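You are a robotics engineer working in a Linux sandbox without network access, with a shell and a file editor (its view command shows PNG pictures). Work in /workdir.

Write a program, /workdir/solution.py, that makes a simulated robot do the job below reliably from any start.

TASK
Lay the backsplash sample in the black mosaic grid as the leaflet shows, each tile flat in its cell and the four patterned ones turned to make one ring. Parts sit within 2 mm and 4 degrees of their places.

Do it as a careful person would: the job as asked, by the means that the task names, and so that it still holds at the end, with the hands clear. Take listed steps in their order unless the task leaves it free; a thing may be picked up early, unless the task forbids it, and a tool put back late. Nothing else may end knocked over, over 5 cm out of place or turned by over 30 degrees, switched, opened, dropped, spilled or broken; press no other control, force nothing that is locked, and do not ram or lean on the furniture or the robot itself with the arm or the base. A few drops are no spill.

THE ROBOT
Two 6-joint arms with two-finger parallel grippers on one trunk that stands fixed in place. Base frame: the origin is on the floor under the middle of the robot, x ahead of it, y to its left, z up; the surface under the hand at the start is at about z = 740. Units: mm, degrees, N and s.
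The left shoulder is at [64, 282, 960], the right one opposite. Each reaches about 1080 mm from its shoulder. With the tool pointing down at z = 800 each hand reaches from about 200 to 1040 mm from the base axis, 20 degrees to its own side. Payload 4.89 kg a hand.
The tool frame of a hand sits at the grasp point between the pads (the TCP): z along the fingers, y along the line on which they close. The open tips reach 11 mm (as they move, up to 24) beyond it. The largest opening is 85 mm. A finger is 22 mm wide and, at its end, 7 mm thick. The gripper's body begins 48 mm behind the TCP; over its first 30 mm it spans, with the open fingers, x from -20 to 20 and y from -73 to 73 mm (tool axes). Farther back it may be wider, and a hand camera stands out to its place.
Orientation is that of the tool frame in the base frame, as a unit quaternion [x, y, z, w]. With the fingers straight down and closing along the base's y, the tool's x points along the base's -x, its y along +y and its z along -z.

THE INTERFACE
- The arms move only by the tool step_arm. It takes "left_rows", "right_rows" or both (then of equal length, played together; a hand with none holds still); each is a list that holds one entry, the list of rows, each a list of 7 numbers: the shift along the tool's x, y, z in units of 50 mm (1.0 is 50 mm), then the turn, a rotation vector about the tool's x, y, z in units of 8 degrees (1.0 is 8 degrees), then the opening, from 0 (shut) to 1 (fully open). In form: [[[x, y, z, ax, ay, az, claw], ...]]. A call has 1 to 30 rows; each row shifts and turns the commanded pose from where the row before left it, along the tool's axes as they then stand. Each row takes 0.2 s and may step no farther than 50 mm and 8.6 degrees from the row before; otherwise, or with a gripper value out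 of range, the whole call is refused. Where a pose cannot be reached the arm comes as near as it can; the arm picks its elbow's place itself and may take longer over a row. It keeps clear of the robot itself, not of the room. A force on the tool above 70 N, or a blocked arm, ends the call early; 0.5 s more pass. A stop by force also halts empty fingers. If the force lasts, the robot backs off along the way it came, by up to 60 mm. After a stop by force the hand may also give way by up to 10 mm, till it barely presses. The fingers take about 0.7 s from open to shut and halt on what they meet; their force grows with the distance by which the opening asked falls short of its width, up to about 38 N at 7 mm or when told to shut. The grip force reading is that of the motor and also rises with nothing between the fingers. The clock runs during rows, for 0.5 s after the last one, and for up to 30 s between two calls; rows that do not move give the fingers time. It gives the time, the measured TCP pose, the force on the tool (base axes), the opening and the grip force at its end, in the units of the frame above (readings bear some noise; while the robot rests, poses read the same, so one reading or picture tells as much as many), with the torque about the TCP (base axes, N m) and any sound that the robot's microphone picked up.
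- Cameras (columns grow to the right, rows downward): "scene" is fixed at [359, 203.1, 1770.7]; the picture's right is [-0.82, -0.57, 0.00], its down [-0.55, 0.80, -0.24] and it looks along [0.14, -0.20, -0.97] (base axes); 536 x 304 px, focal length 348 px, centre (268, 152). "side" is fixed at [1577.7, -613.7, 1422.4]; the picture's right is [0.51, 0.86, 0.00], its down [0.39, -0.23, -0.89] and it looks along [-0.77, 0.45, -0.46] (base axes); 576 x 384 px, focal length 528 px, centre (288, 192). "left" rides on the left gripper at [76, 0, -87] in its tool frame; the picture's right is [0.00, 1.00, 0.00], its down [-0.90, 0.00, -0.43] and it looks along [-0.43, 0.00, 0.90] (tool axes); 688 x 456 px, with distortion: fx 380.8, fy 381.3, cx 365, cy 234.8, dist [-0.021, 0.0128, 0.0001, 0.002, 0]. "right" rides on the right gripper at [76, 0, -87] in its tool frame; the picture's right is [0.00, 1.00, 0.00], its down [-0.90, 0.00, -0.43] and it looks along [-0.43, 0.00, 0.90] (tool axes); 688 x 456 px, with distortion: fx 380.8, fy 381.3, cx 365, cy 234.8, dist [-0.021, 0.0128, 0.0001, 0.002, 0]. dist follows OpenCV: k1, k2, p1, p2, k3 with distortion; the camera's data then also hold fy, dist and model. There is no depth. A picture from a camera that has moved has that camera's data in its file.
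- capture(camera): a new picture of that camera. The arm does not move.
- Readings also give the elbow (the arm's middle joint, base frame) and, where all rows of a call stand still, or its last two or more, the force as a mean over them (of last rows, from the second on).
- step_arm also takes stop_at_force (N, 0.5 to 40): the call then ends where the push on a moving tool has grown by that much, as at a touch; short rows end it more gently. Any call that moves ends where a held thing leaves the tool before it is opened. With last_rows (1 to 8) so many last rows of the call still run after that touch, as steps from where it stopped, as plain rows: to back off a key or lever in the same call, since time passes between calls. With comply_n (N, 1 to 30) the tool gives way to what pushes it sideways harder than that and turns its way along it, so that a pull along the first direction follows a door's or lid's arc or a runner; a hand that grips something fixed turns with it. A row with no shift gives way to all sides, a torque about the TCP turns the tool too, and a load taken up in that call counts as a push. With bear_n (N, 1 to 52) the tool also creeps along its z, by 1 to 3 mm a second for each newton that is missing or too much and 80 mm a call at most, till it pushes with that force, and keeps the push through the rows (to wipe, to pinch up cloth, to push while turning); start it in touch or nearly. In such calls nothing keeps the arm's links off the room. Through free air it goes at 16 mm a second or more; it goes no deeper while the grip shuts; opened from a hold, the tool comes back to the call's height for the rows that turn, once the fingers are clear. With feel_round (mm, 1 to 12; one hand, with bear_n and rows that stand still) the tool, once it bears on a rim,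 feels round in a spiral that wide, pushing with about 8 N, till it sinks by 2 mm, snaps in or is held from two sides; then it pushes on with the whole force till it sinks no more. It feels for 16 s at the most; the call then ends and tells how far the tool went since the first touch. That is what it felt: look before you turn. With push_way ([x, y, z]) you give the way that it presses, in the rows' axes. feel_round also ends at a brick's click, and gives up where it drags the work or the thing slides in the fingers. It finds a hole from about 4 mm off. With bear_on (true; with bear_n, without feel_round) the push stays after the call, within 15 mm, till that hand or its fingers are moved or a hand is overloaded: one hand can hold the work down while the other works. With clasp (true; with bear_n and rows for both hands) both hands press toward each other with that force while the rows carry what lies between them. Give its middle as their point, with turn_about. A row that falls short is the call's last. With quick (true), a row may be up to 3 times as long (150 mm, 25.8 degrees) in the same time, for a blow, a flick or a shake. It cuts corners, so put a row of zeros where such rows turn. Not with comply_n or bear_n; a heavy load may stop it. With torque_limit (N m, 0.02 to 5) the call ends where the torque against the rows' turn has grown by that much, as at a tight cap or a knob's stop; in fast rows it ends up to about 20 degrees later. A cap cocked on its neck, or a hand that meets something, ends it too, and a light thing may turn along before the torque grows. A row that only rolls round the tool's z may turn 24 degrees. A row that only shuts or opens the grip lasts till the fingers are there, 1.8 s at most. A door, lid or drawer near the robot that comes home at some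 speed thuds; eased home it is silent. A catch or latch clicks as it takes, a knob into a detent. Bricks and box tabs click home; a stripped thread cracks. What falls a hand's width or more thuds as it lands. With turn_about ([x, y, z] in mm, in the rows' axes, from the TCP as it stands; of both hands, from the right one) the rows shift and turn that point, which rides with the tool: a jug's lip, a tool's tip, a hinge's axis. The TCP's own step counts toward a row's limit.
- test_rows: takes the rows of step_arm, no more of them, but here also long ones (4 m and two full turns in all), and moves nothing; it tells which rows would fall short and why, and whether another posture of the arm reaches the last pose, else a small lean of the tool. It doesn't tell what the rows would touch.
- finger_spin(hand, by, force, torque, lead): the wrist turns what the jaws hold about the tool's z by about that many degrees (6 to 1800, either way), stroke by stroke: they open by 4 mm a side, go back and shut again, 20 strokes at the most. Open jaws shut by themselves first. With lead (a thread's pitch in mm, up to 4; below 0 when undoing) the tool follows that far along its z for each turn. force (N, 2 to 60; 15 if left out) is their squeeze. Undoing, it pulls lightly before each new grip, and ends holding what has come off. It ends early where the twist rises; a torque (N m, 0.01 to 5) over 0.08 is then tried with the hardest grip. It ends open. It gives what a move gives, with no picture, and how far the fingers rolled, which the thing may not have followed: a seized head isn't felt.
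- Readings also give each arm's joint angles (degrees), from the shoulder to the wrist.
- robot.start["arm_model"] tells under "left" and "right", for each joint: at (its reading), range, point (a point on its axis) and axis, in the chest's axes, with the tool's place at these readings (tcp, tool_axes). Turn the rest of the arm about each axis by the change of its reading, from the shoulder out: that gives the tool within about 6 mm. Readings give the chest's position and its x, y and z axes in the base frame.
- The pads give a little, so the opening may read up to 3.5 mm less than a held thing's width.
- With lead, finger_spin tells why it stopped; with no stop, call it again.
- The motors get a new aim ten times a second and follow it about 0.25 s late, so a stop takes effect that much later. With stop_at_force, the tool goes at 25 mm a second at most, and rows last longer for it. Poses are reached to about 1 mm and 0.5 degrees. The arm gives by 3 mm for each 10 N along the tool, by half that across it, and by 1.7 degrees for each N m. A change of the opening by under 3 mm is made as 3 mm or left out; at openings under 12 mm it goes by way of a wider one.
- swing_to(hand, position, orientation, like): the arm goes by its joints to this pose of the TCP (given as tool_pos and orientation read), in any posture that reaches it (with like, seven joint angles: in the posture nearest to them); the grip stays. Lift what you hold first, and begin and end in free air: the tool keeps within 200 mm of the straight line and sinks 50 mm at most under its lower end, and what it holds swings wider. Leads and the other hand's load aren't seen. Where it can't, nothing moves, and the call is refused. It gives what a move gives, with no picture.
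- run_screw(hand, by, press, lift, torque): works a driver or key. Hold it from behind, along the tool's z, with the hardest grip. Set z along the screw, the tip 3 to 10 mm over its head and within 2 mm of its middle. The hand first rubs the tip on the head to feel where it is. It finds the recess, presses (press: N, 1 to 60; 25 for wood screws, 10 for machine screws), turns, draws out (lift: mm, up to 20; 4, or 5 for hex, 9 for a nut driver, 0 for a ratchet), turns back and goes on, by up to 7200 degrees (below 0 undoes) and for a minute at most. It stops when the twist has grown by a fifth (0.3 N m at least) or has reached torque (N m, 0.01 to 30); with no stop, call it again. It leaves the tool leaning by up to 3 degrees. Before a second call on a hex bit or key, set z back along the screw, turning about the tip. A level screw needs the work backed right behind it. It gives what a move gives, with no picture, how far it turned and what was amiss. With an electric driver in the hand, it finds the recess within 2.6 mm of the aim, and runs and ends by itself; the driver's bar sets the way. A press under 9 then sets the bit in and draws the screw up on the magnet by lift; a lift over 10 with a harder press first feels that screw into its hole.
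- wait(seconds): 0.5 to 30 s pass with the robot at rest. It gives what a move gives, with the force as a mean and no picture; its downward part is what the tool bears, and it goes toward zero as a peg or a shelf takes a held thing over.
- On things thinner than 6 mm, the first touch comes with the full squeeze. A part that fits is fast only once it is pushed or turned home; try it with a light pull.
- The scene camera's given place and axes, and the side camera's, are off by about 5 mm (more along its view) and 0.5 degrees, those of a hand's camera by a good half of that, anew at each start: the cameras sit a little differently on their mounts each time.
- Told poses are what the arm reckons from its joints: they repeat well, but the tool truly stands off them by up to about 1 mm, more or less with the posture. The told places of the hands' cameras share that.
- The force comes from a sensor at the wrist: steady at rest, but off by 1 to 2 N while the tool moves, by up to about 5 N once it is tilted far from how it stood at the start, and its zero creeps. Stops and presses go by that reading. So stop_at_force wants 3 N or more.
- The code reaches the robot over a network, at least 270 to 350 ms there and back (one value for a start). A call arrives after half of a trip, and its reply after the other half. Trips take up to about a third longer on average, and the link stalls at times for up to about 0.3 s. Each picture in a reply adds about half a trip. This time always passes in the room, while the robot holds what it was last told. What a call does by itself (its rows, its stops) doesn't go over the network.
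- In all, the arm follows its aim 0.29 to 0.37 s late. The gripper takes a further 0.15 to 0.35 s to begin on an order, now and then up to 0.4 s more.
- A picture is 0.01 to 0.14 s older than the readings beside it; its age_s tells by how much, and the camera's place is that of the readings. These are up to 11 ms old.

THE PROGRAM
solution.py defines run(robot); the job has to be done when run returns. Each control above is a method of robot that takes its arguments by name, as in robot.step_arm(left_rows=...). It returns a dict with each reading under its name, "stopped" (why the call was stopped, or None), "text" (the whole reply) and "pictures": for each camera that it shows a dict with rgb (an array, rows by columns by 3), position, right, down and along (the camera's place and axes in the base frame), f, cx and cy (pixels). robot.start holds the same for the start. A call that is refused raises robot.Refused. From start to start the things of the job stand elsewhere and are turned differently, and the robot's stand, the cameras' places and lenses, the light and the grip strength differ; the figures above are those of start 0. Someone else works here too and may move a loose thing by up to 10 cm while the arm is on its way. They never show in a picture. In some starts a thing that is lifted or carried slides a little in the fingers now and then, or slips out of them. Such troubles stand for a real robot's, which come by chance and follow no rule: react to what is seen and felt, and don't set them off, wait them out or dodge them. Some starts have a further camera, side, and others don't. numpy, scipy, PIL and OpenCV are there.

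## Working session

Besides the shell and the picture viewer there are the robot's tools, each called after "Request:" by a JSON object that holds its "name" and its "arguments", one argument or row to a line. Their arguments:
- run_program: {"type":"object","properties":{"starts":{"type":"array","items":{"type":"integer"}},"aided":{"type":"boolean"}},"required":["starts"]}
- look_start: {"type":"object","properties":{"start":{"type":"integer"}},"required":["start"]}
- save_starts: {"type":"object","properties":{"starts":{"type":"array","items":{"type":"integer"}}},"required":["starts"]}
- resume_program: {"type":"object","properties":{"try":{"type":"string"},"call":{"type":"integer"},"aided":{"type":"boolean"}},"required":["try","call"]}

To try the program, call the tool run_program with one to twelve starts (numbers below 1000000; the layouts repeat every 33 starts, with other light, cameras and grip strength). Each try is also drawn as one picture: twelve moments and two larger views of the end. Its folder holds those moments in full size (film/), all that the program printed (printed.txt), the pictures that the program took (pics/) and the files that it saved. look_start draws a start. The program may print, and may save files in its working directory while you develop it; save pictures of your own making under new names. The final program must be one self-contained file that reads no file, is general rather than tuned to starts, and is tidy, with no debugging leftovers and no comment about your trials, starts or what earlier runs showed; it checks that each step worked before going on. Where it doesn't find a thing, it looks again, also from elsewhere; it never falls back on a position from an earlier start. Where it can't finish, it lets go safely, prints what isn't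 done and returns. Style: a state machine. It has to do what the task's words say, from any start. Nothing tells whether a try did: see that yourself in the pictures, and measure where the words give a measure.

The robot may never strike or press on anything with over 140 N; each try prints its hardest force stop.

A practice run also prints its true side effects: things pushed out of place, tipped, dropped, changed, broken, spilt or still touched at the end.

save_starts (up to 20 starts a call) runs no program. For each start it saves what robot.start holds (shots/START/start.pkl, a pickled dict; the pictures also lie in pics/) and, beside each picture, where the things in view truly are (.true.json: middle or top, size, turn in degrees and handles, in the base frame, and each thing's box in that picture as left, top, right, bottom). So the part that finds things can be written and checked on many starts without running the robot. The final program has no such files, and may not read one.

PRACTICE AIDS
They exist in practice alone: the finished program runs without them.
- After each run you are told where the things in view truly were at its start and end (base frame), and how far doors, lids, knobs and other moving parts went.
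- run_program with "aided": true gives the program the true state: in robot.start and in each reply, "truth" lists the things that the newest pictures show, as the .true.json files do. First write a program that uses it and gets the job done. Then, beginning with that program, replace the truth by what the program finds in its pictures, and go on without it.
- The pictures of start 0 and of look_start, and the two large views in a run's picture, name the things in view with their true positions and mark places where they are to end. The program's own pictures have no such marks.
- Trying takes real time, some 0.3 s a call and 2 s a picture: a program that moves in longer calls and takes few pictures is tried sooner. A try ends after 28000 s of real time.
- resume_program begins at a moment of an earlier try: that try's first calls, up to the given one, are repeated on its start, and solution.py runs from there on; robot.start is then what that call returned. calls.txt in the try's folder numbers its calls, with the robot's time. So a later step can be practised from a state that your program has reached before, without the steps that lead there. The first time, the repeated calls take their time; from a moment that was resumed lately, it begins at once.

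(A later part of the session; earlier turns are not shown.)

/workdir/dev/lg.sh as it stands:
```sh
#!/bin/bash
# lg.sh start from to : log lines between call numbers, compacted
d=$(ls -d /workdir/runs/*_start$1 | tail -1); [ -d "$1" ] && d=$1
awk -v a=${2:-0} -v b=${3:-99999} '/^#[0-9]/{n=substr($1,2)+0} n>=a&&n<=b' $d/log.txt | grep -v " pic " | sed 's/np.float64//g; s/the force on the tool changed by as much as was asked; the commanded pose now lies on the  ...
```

Request:
{"name": "run_program", "arguments": {
  "starts": [128,130,131,116,100,129,102,142,121,158],
  "aided": true
}}

```text
start 128: the program ran to its end; ended at 1090 s after 628 calls; force stops 0; side effects: none; picture: runs/023_start128/film.png
truly, at the start (base frame, mm): mosaic grid middle [820.0, -29.0, 750.0], turned -87.0 degrees; patterned tile middle [628.0, 47.0, 745.0], turned -155.0 degrees; long white tile middle [849.0, 159.0, 745.0], turned 2.0 degrees; green tile middle [745.0, 148.0, 745.0], turned -141.0 degrees; blue liner tile middle [706.0, 301.0, 748.0], turned 14.0 degrees; patterned tile middle [763.0, -198.0, 745.0], turned -96.0 degrees; long white tile middle [859.0, -199.0, 745.0], turned -5.0 degrees; green tile middle [679.0, -405.0, 745.0], turned -31.0 degrees; blue liner tile middle [704.0, -333.0, 748.0], turned -2.0 degrees; patterned tile middle [653.0, 167.0, 745.0], turned -20.0 degrees; long white tile middle [861.0, 231.0, 745.0], turned 3.0 degrees; green tile middle [626.0, -85.0, 745.0], turned -4.0 degrees; blue liner tile middle [878.0, 301.0, 748.0], turned -1.0 degrees; patterned tile middle [757.0, -276.0, 745.0], turned 97.0 degrees; long white tile middle [921.0, -341.0, 745.0], turned 81.0 degrees; green tile middle [680.0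, -266.0, 745.0], turned 81.0 degrees
truly, at the end (base frame, mm): mosaic grid middle [817.0, -30.0, 750.0], turned -87.0 degrees; patterned tile middle [792.0, -57.0, 760.0], turned -177.0 degrees; long white tile middle [821.0, -108.0, 760.0], turned 3.0 degrees; green tile middle [890.0, 52.0, 760.0], turned -177.0 degrees; blue liner tile middle [700.0, 16.0, 763.0], turned 93.0 degrees; patterned tile middle [844.0, -54.0, 760.0], turned -87.0 degrees; long white tile middle [739.0, -34.0, 760.0], turned -86.0 degrees; green tile middle [898.0, -103.0, 760.0], turned 3.0 degrees; blue liner tile middle [932.0, -74.0, 763.0], turned 93.0 degrees; patterned tile middle [840.0, -2.0, 760.0], turned 3.0 degrees; long white tile middle [812.0, 48.0, 760.0], turned 4.0 degrees; green tile middle [734.0, 44.0, 760.0], turned 4.0 degrees; blue liner tile middle [928.0, 29.0, 763.0], turned -87.0 degrees; patterned tile middle [789.0, -5.0, 760.0], turned 93.0 degrees; long white tile middle [894.0, -25.0, 760.0], turned 93.0 degrees; green tile middle [743.0, -112.0, 760.0], turned 93.0 degrees
lay: the patterned tile stays 4.1 mm short of its place
lay: the patterned tile stays 3.9 mm short of its place
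lay: the patterned tile stays 3.7 mm short of its place
carry: the long white tile left the hand
carry: the long white tile left the hand
Done: all tiles are laid.
calls 628 pics 98 t 1090 cpu 89

start 130: the program ran to its end; ended at 1065 s after 593 calls; force stops 0; side effects: none; picture: runs/023_start130/film.png
truly, at the start (base frame, mm): mosaic grid middle [860.0, -28.0, 750.0], turned -90.0 degrees; patterned tile middle [811.0, 138.0, 745.0], turned -104.0 degrees; long white tile middle [962.0, 154.0, 745.0], turned -4.0 degrees; green tile middle [704.0, 147.0, 745.0], turned -144.0 degrees; blue liner tile middle [761.0, 315.0, 748.0], turned -16.0 degrees; patterned tile middle [703.0, -195.0, 745.0], turned -86.0 degrees; long white tile middle [899.0, -200.0, 745.0], turned -7.0 degrees; green tile middle [839.0, -388.0, 745.0], turned -10.0 degrees; blue liner tile middle [702.0, -372.0, 748.0], turned -122.0 degrees; patterned tile middle [842.0, 229.0, 745.0], turned 4.0 degrees; long white tile middle [947.0, 231.0, 745.0], turned -8.0 degrees; green tile middle [700.0, 238.0, 745.0], turned -11.0 degrees; blue liner tile middle [937.0, 304.0, 748.0], turned -1.0 degrees; patterned tile middle [785.0, -238.0, 745.0], turned 153.0 degrees; long white tile middle [920.0, -387.0, 745.0], turned -90.0 degrees; green tile middle [694.0, -285.0, 745.0], turned -91.0 degrees
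truly, at the end (base frame, mm): mosaic grid middle [857.0, -22.0, 750.0], turned -89.0 degrees; patterned tile middle [831.0, -48.0, 760.0], turned -180.0 degrees; long white tile middle [934.0, -21.0, 760.0], turned -89.0 degrees; green tile middle [777.0, 55.0, 760.0], turned -179.0 degrees; blue liner tile middle [743.0, 28.0, 763.0], turned -89.0 degrees; patterned tile middle [882.0, -47.0, 760.0], turned -89.0 degrees; long white tile middle [857.0, -100.0, 760.0], turned 1.0 degrees; green tile middle [935.0, -99.0, 760.0], turned 1.0 degrees; blue liner tile middle [970.0, -72.0, 763.0], turned -89.0 degrees; patterned tile middle [882.0, 5.0, 760.0], turned 1.0 degrees; long white tile middle [855.0, 56.0, 760.0], turned 1.0 degrees; green tile middle [933.0, 57.0, 760.0], turned 1.0 degrees; blue liner tile middle [742.0, -75.0, 763.0], turned -89.0 degrees; patterned tile middle [830.0, 4.0, 760.0], turned 91.0 degrees; long white tile middle [779.0, -23.0, 760.0], turned -89.0 degrees; green tile middle [779.0, -100.0, 760.0], turned -89.0 degrees
pick: the long white tile left the hand
pick: the green tile left the hand
Done: all tiles are laid.
calls 593 pics 96 t 1065 cpu 93

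start 131: the program ran to its end; ended at 1176 s after 650 calls; force stops 1, the hardest at 70 N; side effects: none; picture: runs/023_start131/film.png
truly, at the start (base frame, mm): mosaic grid middle [890.0, -43.0, 750.0], turned -90.0 degrees; patterned tile middle [703.0, 0.0, 745.0], turned 155.0 degrees; long white tile middle [923.0, 124.0, 745.0], turned -3.0 degrees; green tile middle [750.0, 145.0, 745.0], turned -80.0 degrees; blue liner tile middle [728.0, 297.0, 748.0], turned -1.0 degrees; patterned tile middle [859.0, -219.0, 745.0], turned -62.0 degrees; long white tile middle [995.0, -209.0, 745.0], turned 5.0 degrees; green tile middle [704.0, -172.0, 745.0], turned 1.0 degrees; blue liner tile middle [714.0, -387.0, 748.0], turned 172.0 degrees; patterned tile middle [852.0, 229.0, 745.0], turned 5.0 degrees; long white tile middle [949.0, 221.0, 745.0], turned -16.0 degrees; green tile middle [755.0, 213.0, 745.0], turned -93.0 degrees; blue liner tile middle [864.0, 293.0, 748.0], turned -11.0 degrees; patterned tile middle [883.0, -352.0, 745.0], turned 158.0 degrees; long white tile middle [970.0, -314.0, 745.0], turned -92.0 degrees; green tile middle [771.0, -236.0, 745.0], turned -93.0 degrees
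truly, at the end (base frame, mm): mosaic grid middle [883.0, -38.0, 750.0], turned -90.0 degrees; patterned tile middle [856.0, -63.0, 760.0], turned 180.0 degrees; long white tile middle [883.0, 40.0, 760.0], turned 0.0 degrees; green tile middle [961.0, 40.0, 760.0], turned -90.0 degrees; blue liner tile middle [770.0, 14.0, 763.0], turned -90.0 degrees; patterned tile middle [908.0, -63.0, 760.0], turned -90.0 degrees; long white tile middle [882.0, -115.0, 760.0], turned 0.0 degrees; green tile middle [805.0, 40.0, 760.0], turned 0.0 degrees; blue liner tile middle [996.0, -91.0, 763.0], turned 90.0 degrees; patterned tile middle [909.0, -11.0, 760.0], turned 0.0 degrees; long white tile middle [805.0, -37.0, 760.0], turned -90.0 degrees; green tile middle [804.0, -114.0, 760.0], turned -90.0 degrees; blue liner tile middle [769.0, -88.0, 763.0], turned -90.0 degrees; patterned tile middle [857.0, -12.0, 760.0], turned 90.0 degrees; long white tile middle [960.0, -38.0, 760.0], turned -90.0 degrees; green tile middle [960.0, -117.0, 760.0], turned -90.0 degrees
pick: the patterned tile left the hand
pick: the fingers stay 4.9 mm short of their grasp
pick: the long white tile left the hand
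pick: the green tile left the hand
Done: all tiles are laid.
calls 650 pics 102 t 1176 cpu 97

start 116: the program ran to its end; ended at 1011 s after 560 calls; force stops 0; side effects: none; picture: runs/023_start116/film.png
truly, at the start (base frame, mm): mosaic grid middle [628.0, 10.0, 750.0], turned 0.0 degrees; patterned tile middle [452.0, -36.0, 745.0], turned 24.0 degrees; long white tile middle [453.0, 77.0, 745.0], turned 91.0 degrees; green tile middle [454.0, -150.0, 745.0], turned -4.0 degrees; blue liner tile middle [282.0, -88.0, 748.0], turned 88.0 degrees; patterned tile middle [799.0, -39.0, 745.0], turned -52.0 degrees; long white tile middle [909.0, 2.0, 745.0], turned -176.0 degrees; green tile middle [819.0, -165.0, 745.0], turned -91.0 degrees; blue liner tile middle [1046.0, 69.0, 748.0], turned 97.0 degrees; patterned tile middle [337.0, -58.0, 745.0], turned 79.0 degrees; long white tile middle [374.0, 71.0, 745.0], turned 81.0 degrees; green tile middle [375.0, -148.0, 745.0], turned 60.0 degrees; blue liner tile middle [303.0, 134.0, 748.0], turned 82.0 degrees; patterned tile middle [960.0, -128.0, 745.0], turned -100.0 degrees; long white tile middle [921.0, 112.0, 745.0], turned -96.0 degrees; green tile middle [643.0, -168.0, 745.0], turned 0.0 degrees
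truly, at the end (base frame, mm): mosaic grid middle [628.0, 10.0, 750.0], turned 0.0 degrees; patterned tile middle [654.0, 36.0, 760.0], turned 0.0 degrees; long white tile middle [550.0, 9.0, 760.0], turned 90.0 degrees; green tile middle [706.0, -68.0, 760.0], turned 0.0 degrees; blue liner tile middle [681.0, -104.0, 763.0], turned 0.0 degrees; patterned tile middle [655.0, -16.0, 760.0], turned -90.0 degrees; long white tile middle [628.0, 87.0, 760.0], turned 180.0 degrees; green tile middle [706.0, 87.0, 760.0], turned -90.0 degrees; blue liner tile middle [681.0, 124.0, 763.0], turned 0.0 degrees; patterned tile middle [602.0, 36.0, 760.0], turned 90.0 degrees; long white tile middle [706.0, 9.0, 760.0], turned 90.0 degrees; green tile middle [550.0, -68.0, 760.0], turned 90.0 degrees; blue liner tile middle [577.0, 125.0, 763.0], turned 0.0 degrees; patterned tile middle [602.0, -16.0, 760.0], turned -179.0 degrees; long white tile middle [628.0, -68.0, 760.0], turned 0.0 degrees; green tile middle [550.0, 87.0, 760.0], turned 0.0 degrees
Done: all tiles are laid.
calls 560 pics 85 t 1011 cpu 93

start 100: the program ran to its end; ended at 898 s after 540 calls; force stops 0; side effects: none; picture: runs/023_start100/film.png
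truly, at the start (base frame, mm): mosaic grid middle [827.0, -29.0, 750.0], turned -86.0 degrees; patterned tile middle [672.0, 156.0, 745.0], turned 78.0 degrees; long white tile middle [631.0, -44.0, 745.0], turned 77.0 degrees; green tile middle [788.0, 303.0, 745.0], turned -117.0 degrees; blue liner tile middle [662.0, 311.0, 748.0], turned -20.0 degrees; patterned tile middle [748.0, -212.0, 745.0], turned -94.0 degrees; long white tile middle [848.0, -204.0, 745.0], turned 0.0 degrees; green tile middle [671.0, -199.0, 745.0], turned -95.0 degrees; blue liner tile middle [719.0, -374.0, 748.0], turned -14.0 degrees; patterned tile middle [763.0, 181.0, 745.0], turned 4.0 degrees; long white tile middle [921.0, 246.0, 745.0], turned 12.0 degrees; green tile middle [673.0, 237.0, 745.0], turned -102.0 degrees; blue liner tile middle [899.0, 151.0, 748.0], turned 154.0 degrees; patterned tile middle [857.0, -313.0, 745.0], turned 57.0 degrees; long white tile middle [957.0, -231.0, 745.0], turned -83.0 degrees; green tile middle [741.0, -309.0, 745.0], turned -75.0 degrees
truly, at the end (base frame, mm): mosaic grid middle [820.0, -29.0, 750.0], turned -86.0 degrees; patterned tile middle [792.0, -5.0, 760.0], turned 94.0 degrees; long white tile middle [825.0, -106.0, 760.0], turned 4.0 degrees; green tile middle [891.0, 56.0, 760.0], turned -86.0 degrees; blue liner tile middle [703.0, 14.0, 763.0], turned -86.0 degrees; patterned tile middle [847.0, -53.0, 760.0], turned -86.0 degrees; long white tile middle [813.0, 49.0, 760.0], turned 4.0 degrees; green tile middle [903.0, -101.0, 760.0], turned -86.0 degrees; blue liner tile middle [711.0, -88.0, 763.0], turned -86.0 degrees; patterned tile middle [843.0, -1.0, 760.0], turned 4.0 degrees; long white tile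 middle [743.0, -34.0, 760.0], turned 94.0 degrees; green tile middle [736.0, 43.0, 760.0], turned -86.0 degrees; blue liner tile middle [928.0, 33.0, 763.0], turned 94.0 degrees; patterned tile middle [795.0, -56.0, 760.0], turned -176.0 degrees; long white tile middle [897.0, -23.0, 760.0], turned -86.0 degrees; green tile middle [748.0, -112.0, 760.0], turned -86.0 degrees
Done: all tiles are laid.
calls 540 pics 83 t 898 cpu 74

start 129: the program ran to its end; ended at 864 s after 488 calls; force stops 0; side effects: none; picture: runs/023_start129/film.png
truly, at the start (base frame, mm): mosaic grid middle [698.0, -36.0, 750.0], turned -45.0 degrees; patterned tile middle [554.0, 57.0, 745.0], turned -46.0 degrees; long white tile middle [636.0, 139.0, 745.0], turned 45.0 degrees; green tile middle [492.0, 4.0, 745.0], turned -49.0 degrees; blue liner tile middle [441.0, 178.0, 748.0], turned -134.0 degrees; patterned tile middle [877.0, -110.0, 745.0], turned -173.0 degrees; long white tile middle [955.0, -41.0, 745.0], turned 28.0 degrees; green tile middle [778.0, -221.0, 745.0], turned -23.0 degrees; blue liner tile middle [933.0, -315.0, 748.0], turned -17.0 degrees; patterned tile middle [790.0, 192.0, 745.0], turned 96.0 degrees; long white tile middle [594.0, 228.0, 745.0], turned 41.0 degrees; green tile middle [452.0, 81.0, 745.0], turned -46.0 degrees; blue liner tile middle [500.0, 136.0, 748.0], turned 163.0 degrees; patterned tile middle [825.0, -278.0, 745.0], turned -129.0 degrees; long white tile middle [962.0, -173.0, 745.0], turned 40.0 degrees; green tile middle [881.0, -384.0, 745.0], turned -58.0 degrees
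truly, at the end (base frame, mm): mosaic grid middle [698.0, -36.0, 750.0], turned -45.0 degrees; patterned tile middle [735.0, -36.0, 760.0], turned -45.0 degrees; long white tile middle [643.0, 20.0, 760.0], turned 45.0 degrees; green tile middle [588.0, -36.0, 760.0], turned -45.0 degrees; blue liner tile middle [742.0, 81.0, 763.0], turned -45.0 degrees; patterned tile middle [661.0, -36.0, 760.0], turned 135.0 degrees; long white tile middle [753.0, 20.0, 760.0], turned -45.0 degrees; green tile middle [698.0, 75.0, 760.0], turned -44.0 degrees; blue liner tile middle [653.0, -153.0, 763.0], turned -45.0 degrees; patterned tile middle [697.0, 1.0, 760.0], turned 45.0 degrees; long white tile middle [753.0, -91.0, 760.0], turned 45.0 degrees; green tile middle [698.0, -146.0, 760.0], turned -45.0 degrees; blue liner tile middle [581.0, -80.0, 763.0], turned 135.0 degrees; patterned tile middle [699.0, -72.0, 760.0], turned -135.0 degrees; long white tile middle [643.0, -91.0, 760.0], turned -45.0 degrees; green tile middle [808.0, -35.0, 760.0], turned -45.0 degrees
Done: all tiles are laid.
calls 488 pics 76 t 864 cpu 74

start 102: the program ran to its end; ended at 1043 s after 573 calls; force stops 0; side effects: none; picture: runs/023_start102/film.png
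truly, at the start (base frame, mm): mosaic grid middle [791.0, -27.0, 750.0], turned 94.0 degrees; patterned tile middle [794.0, 156.0, 745.0], turned -81.0 degrees; long white tile middle [894.0, 153.0, 745.0], turned -11.0 degrees; green tile middle [717.0, 152.0, 745.0], turned -89.0 degrees; blue liner tile middle [747.0, 308.0, 748.0], turned -1.0 degrees; patterned tile middle [858.0, -396.0, 745.0], turned 111.0 degrees; long white tile middle [901.0, -208.0, 745.0], turned -1.0 degrees; green tile middle [757.0, -325.0, 745.0], turned -27.0 degrees; blue liner tile middle [866.0, -335.0, 748.0], turned -176.0 degrees; patterned tile middle [786.0, 226.0, 745.0], turned 6.0 degrees; long white tile middle [885.0, 233.0, 745.0], turned 2.0 degrees; green tile middle [708.0, 236.0, 745.0], turned -2.0 degrees; blue liner tile middle [946.0, 303.0, 748.0], turned 4.0 degrees; patterned tile middle [677.0, -281.0, 745.0], turned 14.0 degrees; long white tile middle [989.0, -303.0, 745.0], turned 13.0 degrees; green tile middle [760.0, -399.0, 745.0], turned -93.0 degrees
truly, at the end (base frame, mm): mosaic grid middle [792.0, -24.0, 750.0], turned 94.0 degrees; patterned tile middle [767.0, -51.0, 760.0], turned -176.0 degrees; long white tile middle [714.0, -28.0, 760.0], turned -86.0 degrees; green tile middle [709.0, 49.0, 760.0], turned -86.0 degrees; blue liner tile middle [675.0, 21.0, 763.0], turned -87.0 degrees; patterned tile middle [764.0, 1.0, 760.0], turned 94.0 degrees; long white tile middle [797.0, -101.0, 760.0], turned 4.0 degrees; green tile middle [875.0, -96.0, 760.0], turned 4.0 degrees; blue liner tile middle [909.0, -68.0, 763.0], turned 94.0 degrees; patterned tile middle [816.0, 4.0, 760.0], turned 4.0 degrees; long white tile middle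 [787.0, 54.0, 760.0], turned 4.0 degrees; green tile middle [864.0, 59.0, 760.0], turned 4.0 degrees; blue liner tile middle [903.0, 36.0, 763.0], turned -86.0 degrees; patterned tile middle [820.0, -48.0, 760.0], turned -86.0 degrees; long white tile middle [869.0, -18.0, 760.0], turned -86.0 degrees; green tile middle [719.0, -106.0, 760.0], turned -86.0 degrees
pick: the fingers stay 4.4 mm short of their grasp
Done: all tiles are laid.
calls 573 pics 97 t 1043 cpu 94

start 142: the program ran to its end; ended at 973 s after 561 calls; force stops 1, the hardest at 70 N; side effects: none; picture: runs/023_start142/film.png
truly, at the start (base frame, mm): mosaic grid middle [840.0, -15.0, 750.0], turned -89.0 degrees; patterned tile middle [648.0, 71.0, 745.0], turned -91.0 degrees; long white tile middle [848.0, 148.0, 745.0], turned 0.0 degrees; green tile middle [626.0, 145.0, 745.0], turned 178.0 degrees; blue liner tile middle [676.0, 306.0, 748.0], turned 175.0 degrees; patterned tile middle [821.0, -440.0, 745.0], turned 157.0 degrees; long white tile middle [926.0, -363.0, 745.0], turned -2.0 degrees; green tile middle [816.0, -319.0, 745.0], turned -85.0 degrees; blue liner tile middle [739.0, -288.0, 748.0], turned 85.0 degrees; patterned tile middle [876.0, 229.0, 745.0], turned 2.0 degrees; long white tile middle [968.0, 248.0, 745.0], turned 70.0 degrees; green tile middle [644.0, 245.0, 745.0], turned -83.0 degrees; blue liner tile middle [757.0, 207.0, 748.0], turned -14.0 degrees; patterned tile middle [802.0, -211.0, 745.0], turned 7.0 degrees; long white tile middle [956.0, -250.0, 745.0], turned -135.0 degrees; green tile middle [677.0, -211.0, 745.0], turned -118.0 degrees
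truly, at the end (base frame, mm): mosaic grid middle [838.0, -14.0, 750.0], turned -89.0 degrees; patterned tile middle [864.0, -40.0, 760.0], turned -89.0 degrees; long white tile middle [836.0, 64.0, 760.0], turned 1.0 degrees; green tile middle [758.0, 63.0, 760.0], turned -179.0 degrees; blue liner tile middle [725.0, -67.0, 763.0], turned 91.0 degrees; patterned tile middle [812.0, -41.0, 760.0], turned -179.0 degrees; long white tile middle [839.0, -92.0, 760.0], turned 1.0 degrees; green tile middle [917.0, -91.0, 760.0], turned -89.0 degrees; blue liner tile middle [722.0, 36.0, 763.0], turned 91.0 degrees; patterned tile middle [863.0, 13.0, 760.0], turned 1.0 degrees; long white tile middle [760.0, -15.0, 760.0], turned 91.0 degrees; green tile middle [914.0, 66.0, 760.0], turned -89.0 degrees; blue liner tile middle [951.0, 40.0, 763.0], turned -89.0 degrees; patterned tile middle [811.0, 12.0, 760.0], turned 91.0 degrees; long white tile middle [915.0, -12.0, 760.0], turned -89.0 degrees; green tile middle [761.0, -93.0, 760.0], turned -89.0 degrees
pick: the fingers get no hold on the patterned tile
Done: all tiles are laid.
calls 561 pics 91 t 973 cpu 86

start 121: the program ran to its end; ended at 1417 s after 787 calls; force stops 0; side effects: none; picture: runs/023_start121/film.png
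truly, at the start (base frame, mm): mosaic grid middle [793.0, -23.0, 750.0], turned -90.0 degrees; patterned tile middle [706.0, 154.0, 745.0], turned -114.0 degrees; long white tile middle [889.0, 148.0, 745.0], turned -10.0 degrees; green tile middle [955.0, 234.0, 745.0], turned 118.0 degrees; blue liner tile middle [674.0, 300.0, 748.0], turned -9.0 degrees; patterned tile middle [703.0, -206.0, 745.0], turned 28.0 degrees; long white tile middle [818.0, -236.0, 745.0], turned -32.0 degrees; green tile middle [797.0, -453.0, 745.0], turned 176.0 degrees; blue liner tile middle [673.0, -346.0, 748.0], turned 3.0 degrees; patterned tile middle [731.0, 239.0, 745.0], turned -2.0 degrees; long white tile middle [834.0, 234.0, 745.0], turned 3.0 degrees; green tile middle [646.0, 234.0, 745.0], turned -15.0 degrees; blue liner tile middle [802.0, 301.0, 748.0], turned -4.0 degrees; patterned tile middle [622.0, -188.0, 745.0], turned 1.0 degrees; long white tile middle [915.0, -438.0, 745.0], turned 151.0 degrees; green tile middle [658.0, -286.0, 745.0], turned -92.0 degrees
truly, at the end (base frame, mm): mosaic grid middle [787.0, -22.0, 750.0], turned -90.0 degrees; patterned tile middle [761.0, -48.0, 760.0], turned 180.0 degrees; long white tile middle [787.0, 55.0, 760.0], turned 0.0 degrees; green tile middle [709.0, -100.0, 760.0], turned 90.0 degrees; blue liner tile middle [901.0, 29.0, 763.0], turned -90.0 degrees; patterned tile middle [761.0, 3.0, 760.0], turned 90.0 degrees; long white tile middle [865.0, -23.0, 760.0], turned -90.0 degrees; green tile middle [865.0, 56.0, 760.0], turned -90.0 degrees; blue liner tile middle [674.0, 29.0, 763.0], turned -90.0 degrees; patterned tile middle [813.0, -48.0, 760.0], turned -90.0 degrees; long white tile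 middle [787.0, -100.0, 760.0], turned 0.0 degrees; green tile middle [865.0, -101.0, 760.0], turned 0.0 degrees; blue liner tile middle [900.0, -76.0, 763.0], turned 90.0 degrees; patterned tile middle [813.0, 4.0, 760.0], turned 0.0 degrees; long white tile middle [709.0, -22.0, 760.0], turned 90.0 degrees; green tile middle [709.0, 55.0, 760.0], turned -90.0 degrees
choose: no way to lay a long white tile
carry: the blue liner tile left the hand
carry: the blue liner tile can't be brought to its place
carry: the blue liner tile can't be brought to its place
carry: the blue liner tile can't be brought to its place
lay: the blue liner tile stays 3.1 mm short of its place
lay: the blue liner tile stays 2.8 mm short of its place
Done: all tiles are laid.
calls 787 pics 153 t 1417 cpu 165

start 158: the program ran to its end; ended at 1437 s after 813 calls; force stops 0; side effects: none; picture: runs/023_start158/film.png
truly, at the start (base frame, mm): mosaic grid middle [810.0, -28.0, 750.0], turned -90.0 degrees; patterned tile middle [768.0, 136.0, 745.0], turned -100.0 degrees; long white tile middle [880.0, 154.0, 745.0], turned 3.0 degrees; green tile middle [659.0, 155.0, 745.0], turned -78.0 degrees; blue liner tile middle [692.0, 290.0, 748.0], turned -9.0 degrees; patterned tile middle [790.0, -295.0, 745.0], turned -108.0 degrees; long white tile middle [896.0, -197.0, 745.0], turned 2.0 degrees; green tile middle [646.0, -194.0, 745.0], turned -100.0 degrees; blue liner tile middle [640.0, -386.0, 748.0], turned 76.0 degrees; patterned tile middle [745.0, 223.0, 745.0], turned 4.0 degrees; long white tile middle [965.0, 249.0, 745.0], turned -24.0 degrees; green tile middle [658.0, 231.0, 745.0], turned -88.0 degrees; blue liner tile middle [814.0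, 304.0, 748.0], turned -174.0 degrees; patterned tile middle [780.0, -208.0, 745.0], turned -166.0 degrees; long white tile middle [939.0, -311.0, 745.0], turned 63.0 degrees; green tile middle [653.0, -285.0, 745.0], turned 7.0 degrees
truly, at the end (base frame, mm): mosaic grid middle [805.0, -28.0, 750.0], turned -90.0 degrees; patterned tile middle [831.0, -54.0, 760.0], turned -90.0 degrees; long white tile middle [805.0, 50.0, 760.0], turned 0.0 degrees; green tile middle [727.0, 50.0, 760.0], turned -90.0 degrees; blue liner tile middle [918.0, 25.0, 763.0], turned -90.0 degrees; patterned tile middle [779.0, -53.0, 760.0], turned 180.0 degrees; long white tile middle [805.0, -106.0, 760.0], turned 0.0 degrees; green tile middle [727.0, -105.0, 760.0], turned -90.0 degrees; blue liner tile middle [918.0, -81.0, 763.0], turned 90.0 degrees; patterned tile middle [831.0, -2.0, 760.0], turned 0.0 degrees; long white tile middle [883.0, -28.0, 760.0], turned -90.0 degrees; green tile middle [883.0, 51.0, 760.0], turned -90.0 degrees; blue liner tile middle [692.0, -79.0, 763.0], turned -90.0 degrees; patterned tile middle [779.0, -2.0, 760.0], turned 90.0 degrees; long white tile middle [728.0, -28.0, 760.0], turned 90.0 degrees; green tile middle [883.0, -107.0, 760.0], turned 0.0 degrees
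choose: no way to lay a long white tile
Done: all tiles are laid.
calls 813 pics 187 t 1436 cpu 233
```

```bash
cd /workdir/dev
for s in 131 142; do echo == $s; ./lg.sh $s 0 9999 260 | grep -B7 -A3 "limit at 70" | grep -v -E "settled|notice" | sed 's/the force on the tool //; s/(the readings.*measured one//' | cut -c1-190; done
```

```text
== 131
   grid [779.9 -36.9 749.4 -0.1 0.1 89.8] n 344 share 0.95 err [-0.1 0.1 -0.6] -0.2
#628 t=1128 RETURN_GRID 
#628 t=1128 MOVE_GRID Shove None ('left' 'shove' 1 0 0) [622.9 -36.3 755.2 -0.2] shift [116.5 -0.4]
   grid [780.1 -36.9 749.3 -0.1 0.1 89.8] n 285 share 0.84 err [0.1 0.1 -0.7] -0.2
   feel 0.0 at [623.2 -36.2 755.2 -0.0 -0.1 -0.5] F [0.5 -0.6 0.7]
   #636 stop: stopped in row 20 (left hand): passed its limit at 70 N  [] [700.9 -37.9 755.4] F [0.7 -0.6 0.5] w 85.3
   #637 stop: stopped in row 9 (left hand): TOUCH [] [727.7 -38.8 755.7] F [0.5 -0.8 0.2] w 85.3
   grid [882.7 -37.4 749.5 -0.3 0.1 89.6] n 299 share 0.79 err [-0.3 0.6 -0.5] -0.4
#642 t=1163 INSPECT 
== 142
   feel 0.6 at [700.0 150.9 766.0 -0.0 0.6 -89.0] F [-0.1 0.1 -0.2]
#78 t=176 MOVE_GRID Drag None ('left' 'hook' 4 90) [748.5 -15.9 778.7 -89.3] shift [-84.0 -1.1]
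   grid [841.1 -14.7 749.8 -0.1 0.0 90.8] n 1078 share 0.97 err [1.1 0.3 -0.2] -0.2
   #86 stop: stopped in row 6 (left hand): TOUCH [] [749.6 -15.9 779.8] F [0.0 0.1 0.9] w 0.0
   feel 10.1 at [749.6 -15.9 779.8 -0.2 0.1 -89.0] F [0.0 0.1 0.9]
   #88 stop: stopped in row 9 (left hand): passed its limit at 70 N  [] [724.7 -16.0 780.1] F [-0.1 -0.3 0.0] w 0.0
   grid None
   grid [822.2 -14.8 749.9 -0.1 0.0 90.9] n 896 share 0.97 err [1.2 0.2 -0.1] -0.1
#92 t=196 MOVE_GRID Drag None ('left' 'hook' 4 90) [730.7 -16.3 778.7 -89.1] shift [-69.0 -1.1]
```

```bash
cd /workdir/dev; for s in 131 102; do echo == $s; ./lg.sh $s 0 9999 260 | grep -B7 -A6 "short of their grasp" | grep -v -E "settled" | cut -c1-170; done
```

```text
== 131
   notice 6 known [3 4 4 4] errs [('l' (2.4)) ('g' (2.0)) ('l' (1.9)) ('b' (216.8)) ('g' (2.2))]
#134 t=275 PICK patterned [884.6 -355.3 745.0 150.7] ('right' 2 0) open 60.0 cost 0 -> cell 0
   notice 1 known [3 4 4 4] errs []
   regrasp [884.5 -355.6 764.2 -28.8] open 60.0 cost 0 err [0.5 -0.6 0.0] 0.2
   #140 stop: stopped in row 5 (right hand): TOUCH [] [885.2 -355.0 769.1] F [0.0 -0.3 0.9] w 60.1
   feel 4.9 at [885.2 -355.0 769.1 0.1 -0.0 -28.7] F [0.0 -0.3 0.9]
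  TROUBLE the fingers stay 4.9 mm short of their grasp
#140 t=290 RECOVER 
#141 t=292 PICK patterned [884.5 -355.6 745.0 151.2] ('right' 3 0) open 60.0 cost 0 -> cell 0
   notice 2 known [3 4 4 4] errs [('p' (1.6)) ('b' (217.6))]
#144 t=296 PICK patterned [888.2 -295.1 745.0 150.7] ('right' 2 0) open 60.0 cost 0 -> cell 0
   notice 1 known [3 4 4 4] errs []
   regrasp [887.8 -294.3 764.2 -29.4] open 60.0 cost 0 err [0.8 -0.3 0.0] -0.4
== 102
   notice 3 known [0 1 4 4] errs [('b' (141.8))]
#283 t=529 PICK long white [929.9 -262.0 745.0 2.6] ('right' 0 -12) open 60.0 cost 6 -> cell 5
   notice 1 known [0 1 4 4] errs []
   regrasp [917.0 -262.6 764.2 2.6] open 60.0 cost 6 err [-0.1 -0.1 0.0] -0.4
   #289 stop: stopped in row 6 (right hand): TOUCH [] [917.3 -263.6 768.6] F [0.0 -0.3 0.9] w 60.3
   feel 4.4 at [917.3 -263.6 768.6 2.6] F [0.0 -0.3 0.9]
  TROUBLE the fingers stay 4.4 mm short of their grasp
#289 t=542 RECOVER 
#290 t=544 PICK long white [928.9 -262.1 745.0 2.6] ('right' 0 0) open 60.0 cost 3 -> cell 5
   notice 0 known [0 0 4 4] errs []
#293 t=547 SEARCH [929.0 -262.0]['long white']
   notice 4 known [0 1 4 4] errs [('b' (141.8))]
#296 t=554 PICK long white [908.3 -204.3 745.0 3.7] ('right' 0 0) open 60.0 cost 0 -> cell 5
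```

```bash
cd /workdir/dev; for s in 158; do echo == $s; ./lg.sh $s 0 9999 260 | grep -E "^#|TROUBLE|stray|None" | grep -v -E "CARRY|LAY|CHECK|FEEL_SEAT" | cut -c1-130 | awk 'NR>12' | head -70; done
```

```text
== 158
#204 t=366 PICK long white [897.5 -195.6 745.0 2.5] ('right' 0 0) open 60.0 cost 0 -> cell 7
#212 t=379 SEARCH [898.0 -196.0]['long white']
#215 t=386 SEARCH [910.0 -80.0]['long white']
#218 t=390 SEARCH [850.0 -320.0]['long white']
#221 t=395 EXAMINE [('long white' [585.0 -500.0])]
   grid None
   grid None
   stray None
#227 t=406 SEARCH [749.0 -28.0]['long white']
#230 t=412 SEARCH [990.0 -440.0]['long white']
#233 t=420 SEARCH [630.0 -300.0]['long white']
#236 t=425 SEARCH [610.0 -120.0]['long white']
#239 t=430 SEARCH [850.0 180.0]['long white']
#242 t=436 SEARCH [630.0 -520.0]['long white']
#245 t=443 EXAMINE [('long white' [558.0 -480.0])]
   grid None
   grid None
   stray None
#251 t=453 SEARCH [1010.0 240.0]['long white']
#254 t=461 SEARCH [630.0 200.0]['long white']
#257 t=466 PICK long white [941.0 -310.4 745.0 63.5] ('right' 0 -12) open 60.0 cost 7 -> cell 4
#263 t=479 SEARCH [941.0 -310.0]['long white']
#266 t=483 SEARCH [850.0 -320.0]['long white']
#269 t=487 SEARCH [990.0 -440.0]['long white']
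#272 t=491 EXAMINE [('long white' [872.0 -215.0])]
   stray None
#278 t=502 SEARCH [910.0 -80.0]['long white']
#281 t=509 PICK long white [895.8 -198.0 745.0 2.1] ('right' 0 12) open 60.0 cost 6 -> cell 7
#287 t=520 SEARCH [896.0 -198.0]['long white']
#290 t=527 SEARCH [890.0 -100.0]['long white']
#293 t=531 SEARCH [850.0 -320.0]['long white']
#296 t=536 EXAMINE [('long white' [582.0 -500.0])]
   grid None
   grid None
   stray None
#302 t=547 SEARCH [748.0 -29.0]['long white']
#305 t=553 SEARCH [990.0 -440.0]['long white']
#308 t=560 SEARCH [650.0 -320.0]['long white']
#311 t=566 SEARCH [610.0 -40.0]['long white']
#314 t=572 SEARCH [850.0 180.0]['long white']
#317 t=578 SEARCH [1030.0 180.0]['long white']
#320 t=582 SEARCH [630.0 -520.0]['long white']
#323 t=589 EXAMINE [('long white' [562.0 -480.0])]
   grid None
   grid None
   stray None
#329 t=599 SEARCH [630.0 200.0]['long white']
#332 t=606 EXAMINE [('long white' [1008.0 120.0])]
   grid None
   grid None
   stray None
#339 t=622 PICK long white [938.1 -309.9 745.0 63.1] ('right' 0 0) open 60.0 cost 5 -> cell 4
#345 t=633 SEARCH [938.0 -310.0]['long white']
#348 t=637 SEARCH [850.0 -320.0]['long white']
#351 t=641 EXAMINE [('long white' [592.0 -40.0]) ('long white' [592.0 -500.0])]
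   stray None
#357 t=653 EXAMINE [('long white' [592.0 -500.0])]
   grid None
   grid None
   stray None
#363 t=664 SEARCH [990.0 -440.0]['long white']
#366 t=670 SEARCH [890.0 -100.0]['long white']
#369 t=675 SEARCH [650.0 -320.0]['long white']
#372 t=680 EXAMINE [('long white' [578.0 -210.0]) ('long white' [535.0 -560.0])]
   grid None
   stray None
#378 t=690 EXAMINE [('long white' [535.0 -560.0])]
   grid None
   grid None
   stray None
```

```bash
cd /workdir/dev; ./lg.sh 158 204 222 200 | cut -c1-150; ./lg.sh 158 257 264 200 | cut -c1-150; grep " pic " ../runs/023_start158/log.txt | awk '{n=substr($1,2)+0} n>200&&n<290{printf "%s ", $1}'; echo; cat show.py | head -20; grep -n "def spot_tiles" -B2 -A45 parts/30_find.py
```

```text
#204 t=366 PICK long white [897.5 -195.6 745.0 2.5] ('right' 0 0) open 60.0 cost 0 -> cell 7
   notice 0 known [0 2 4 4] errs []
   notice 0 known [0 2 4 4] errs []
#212 t=379 SEARCH [898.0 -196.0]['long white']
   notice 1 known [0 1 4 4] errs []
#215 t=386 SEARCH [910.0 -80.0]['long white']
   notice 1 known [0 1 4 4] errs []
#218 t=390 SEARCH [850.0 -320.0]['long white']
   notice 3 known [0 1 4 4] errs [('b' (166.5))]
#221 t=395 EXAMINE [('long white' [585.0 -500.0])]
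   grid None
   grid None
   notice 0 known [0 1 4 4] errs []
   notice 1 known [0 1 4 4] errs []
   stray None
#257 t=466 PICK long white [941.0 -310.4 745.0 63.5] ('right' 0 -12) open 60.0 cost 7 -> cell 4
   notice 0 known [0 1 4 4] errs []
   notice 1 known [0 1 4 4] errs [('b' (164.5))]
#263 t=479 SEARCH [941.0 -310.0]['long white']
   notice 0 known [0 0 4 4] errs []
#209 #212 #215 #218 #221 #224 #227 #230 #233 #236 #239 #242 #245 #248 #251 #254 #257 #260 #263 #266 #269 #272 #275 #278 #281 #284 #287 
# show.py run first last [cols w]: montage of the k-th captures (by order); or with 'c' prefix by call numbers
import sys; from replay import *; from mont import *
d=rdir(sys.argv[1]); F=pics(d)
calls=[int(l.split()[0]) for l in open(d+'/calls.txt') if l.split()[-1]=='capture']
sel=[]
for a in sys.argv[2].split(','):
    lo,hi=(a.split('-')+[a])[:2]; sel+=[(c,f) for c,f in zip(calls,F) if int(lo)<=c<=int(hi)]
cols=int(sys.argv[3]) if len(sys.argv)>3 else 4; w=int(sys.argv[4]) if len(sys.argv)>4 else 344
save('/workdir/dev/o.png',montage([cv2.imread(f)[...,::-1] for c,f in sel],cols,w,[f"{c} {f.split('_')[-1][0]}" for c,f in sel])); print(len(sel))
178-
179-
180:def spot_tiles(chart, shades, kinds=KINDS, least=0.55):
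181-    """Rough places of the tiles in a chart, the clearest first: score, kind and pose."""
182-    found = []
183-    for kind in kinds:
184-        scores, yaws = chart.match(shades, partial(tile_stencil, kind), np.hypot(*kind.size[:2]) / 2 + 12,
185-                                   2 * np.pi / kind.turns, (5 if kind.size[0] > 60 else 7.5) * DEG)
186-        peaks = (scores > least) & (scores == ndimage.maximum_filter(scores, int(30 / chart.pitch)))
187-        found += [(score, kind, lying(kind, xy, yaw))
188-                  for score, xy, yaw in zip(scores[peaks], chart.xy[peaks], yaws[peaks])]
189-    kept = []
190-    for score, kind, pose in sorted(found, key=lambda f: -f[0]):
191-        core = outline(pose, pose[5], np.array(kind.size[:2]) / 2)
192-        if all(gap_to(core, other, k.size).min() > 0 for _, k, other in kept):
193-            kept.append((score, kind, pose))
194-    return kept
195-
196-
```

```bash
cd /workdir/dev; python3 show.py 158 209-215,260-263,284 3 400; sed -n 1,125p parts/30_find.py
```

```text
6
def colour_change(inner, outer):
    level = (inner + outer).mean(1, keepdims=True) / 2 + 10
    change = (outer - inner) / level
    light = change.mean(-1)
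    tint = np.linalg.norm(change - light[..., None], axis=-1)
    return np.hypot(light / 0.12, tint / 0.05)


def blueness(rgb):
    rest = rgb[..., :2].max(-1)
    return np.tanh(10 * (rgb[..., 2] - rest) / (rgb[..., 2] + rest + 20))


def blue_to_other(inner, outer):
    """An edge where blue ends or, as at the pale far end of a liner, fades in a sharp step."""
    drop = blueness(inner) - blueness(outer)
    step = 1.6 * np.tanh(colour_change(inner, outer) / 3) * ramp(blueness(inner), -0.1, 0.1) * ramp(drop, 0.1, 0.2)
    return np.maximum(drop / 0.45, step)


def colour_ends(kind, inner, outer):
    """An edge only where a tile's own colour gives way to the grid's greys."""
    level = (inner + outer).mean((1, 2))[:, None] / 2 + 10
    if kind.colour == "white":
        drop = (inner - outer).mean(-1)
        if kind is PATTERNED:
            drop += np.ptp(inner, axis=-1) - np.ptp(outer, axis=-1)
        return drop / level / 0.12
    tint = (-0.5, 1, -0.5) if kind is GREEN else (-0.5, -0.5, 1)
    return (inner - outer) @ tint / level / 0.06 * ramp(outer @ tint / (outer.mean(-1) + 10), 0.45, 0.2)


def fit_tile(views, kind, guess, sigma, slack, others=(), contrast=None):
    contrast = contrast or (blue_to_other if kind is LINER else colour_change)
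    return fit_outline(views, partial(tile_contour, kind), contrast, guess, sigma, slack, others)


def best_fit(fits, enough=0.9):
    """The first of the fits that no later one clearly betters."""
    best = None
    for fit in fits:
        if best is None or fit.share > best.share + 0.04:
            best = fit
        if best.share > enough:
            break
    return best


def fit_grid(views, pose, slack, others=(), loose=1.0, filled=()):
    sigma = [slack, slack, 0.4 * loose, 0.15 * DEG * loose, 0.15 * DEG * loose, slack / 150]
    level = frame_of([pose[0], pose[1], GRID_Z, 0, 0, pose[5]])
    return fit_outline(views, partial(grid_contour, filled), dark_to_light, level, sigma, slack, others)


def solve_mount(fits):
    """The error of a hand camera's told place, from its pictures of one unmoved grid."""
    edges = [fit.edges[0] for fit in fits]
    x, y, _, _, _, yaw = fits[0].pose

    def misses(unknowns):
        for e in edges:
            e.view.remount(unknowns[:6])
        return np.concatenate([e.misses(frame_of(unknowns[6:])) for e in edges])

    mean = np.r_[np.zeros(6), x, y, GRID_Z, 0, 0, yaw]
    sigma = np.array([0.6, 0.6, 0.8, 0.002, 0.002, 0.002, 10, 10, 0.02, 1e-4, 1e-4, 0.1])
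    solution = robust_solve(misses, mean, mean, sigma, 6.0)[0]
    solution = robust_solve(misses, solution, mean, sigma, 1.5, rounds=6)[0]
    return solution[:6], solution[6:], np.median(np.abs(misses(solution)))


def bench_colour(view, grid):
    """The colour of the bench round the grid in this picture, if enough of it shows."""
    ring = np.vstack([outline(grid, grid[5], GRID_SIZE[:2] + more) for more in (40, 80, 120)])
    ring = np.c_[ring, np.full(len(ring), TABLE_Z)]
    ring = ring[view.sees(ring)]
    if len(ring) < 300:
        return None
    colours = view.sample(view.rgb, view.project(ring)[None])[0]
    tan = colours[:, 2] < 0.8 * colours[:, 0]
    return np.median(colours[tan], 0) if tan.mean() > 0.4 else None


def ramp(values, zero, one):
    return np.clip((values - zero) / (one - zero), 0, 1).astype(np.float32)


def shades_of(rgb, bench):
    """How much each spot looks like each colour, judged against the bench's."""
    logs = np.log(rgb + 8) - np.log(bench + 8)
    greener, bluer = logs[..., 1] - logs[..., 0] - 0.14, logs[..., 2] - logs[..., 0] - 0.39
    light = logs.mean(-1)
    return {
        "white": ramp(np.hypot(2 * greener, bluer), 0.3, 0.15) * ramp(light, 0.05, 0.25),
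        "green": ramp(np.minimum(greener - 0.55 * bluer, greener), 0.04, 0.16) * ramp(light, -1.0, -0.7),
        "blue": ramp(np.minimum(bluer - greener, bluer), 0.05, 0.22) * ramp(light, -1.2, -0.9),
        "yellow": ramp(bluer, -0.55, -0.9),
        "bench": ramp(np.hypot(2 * (greener + 0.14), bluer + 0.39), 0.26, 0.14) * ramp(light, -0.9, -0.6),
    }


class Chart:
    """A picture redrawn as seen from straight above, true for things at height z."""

    def __init__(self, view, z, low, high, pitch, hidden=None, reach=1500.0):
        self.pitch, self.low = pitch, np.asarray(low, float)
        axes = [np.arange(a, b, pitch) for a, b in zip(low, high)]
        self.xy = np.stack(np.meshgrid(*axes, indexing="ij"), -1)
        points = np.dstack([self.xy, np.full(self.xy.shape[:2], z)])
        self.seen = view.sees(points, border=2) & (np.linalg.norm(points - view.eye, axis=-1) < reach)
        if hidden:
            self.seen &= ~hidden(view.eye, points)
        blur = max(0.5, 0.35 * pitch * view.focal[0] / (view.eye[2] - z))
        self.rgb = view.sample(cv2.GaussianBlur(view.rgb, (0, 0), blur), view.project(points))

    def shades(self, bench):
        return {name: shade * self.seen for name, shade in shades_of(self.rgb, bench).items()}

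    def at(self, layer, xy):
        """A layer's values at these places; 0 off the chart."""
        cells = (np.asarray(xy) - self.low) / self.pitch
        return ndimage.map_coordinates(layer.astype(np.float32), np.moveaxis(cells, -1, 0), order=1)

    def match(self, layers, stencil, radius, period, step):
        """For each spot, the best score of a stencil laid on it, and its yaw."""
```

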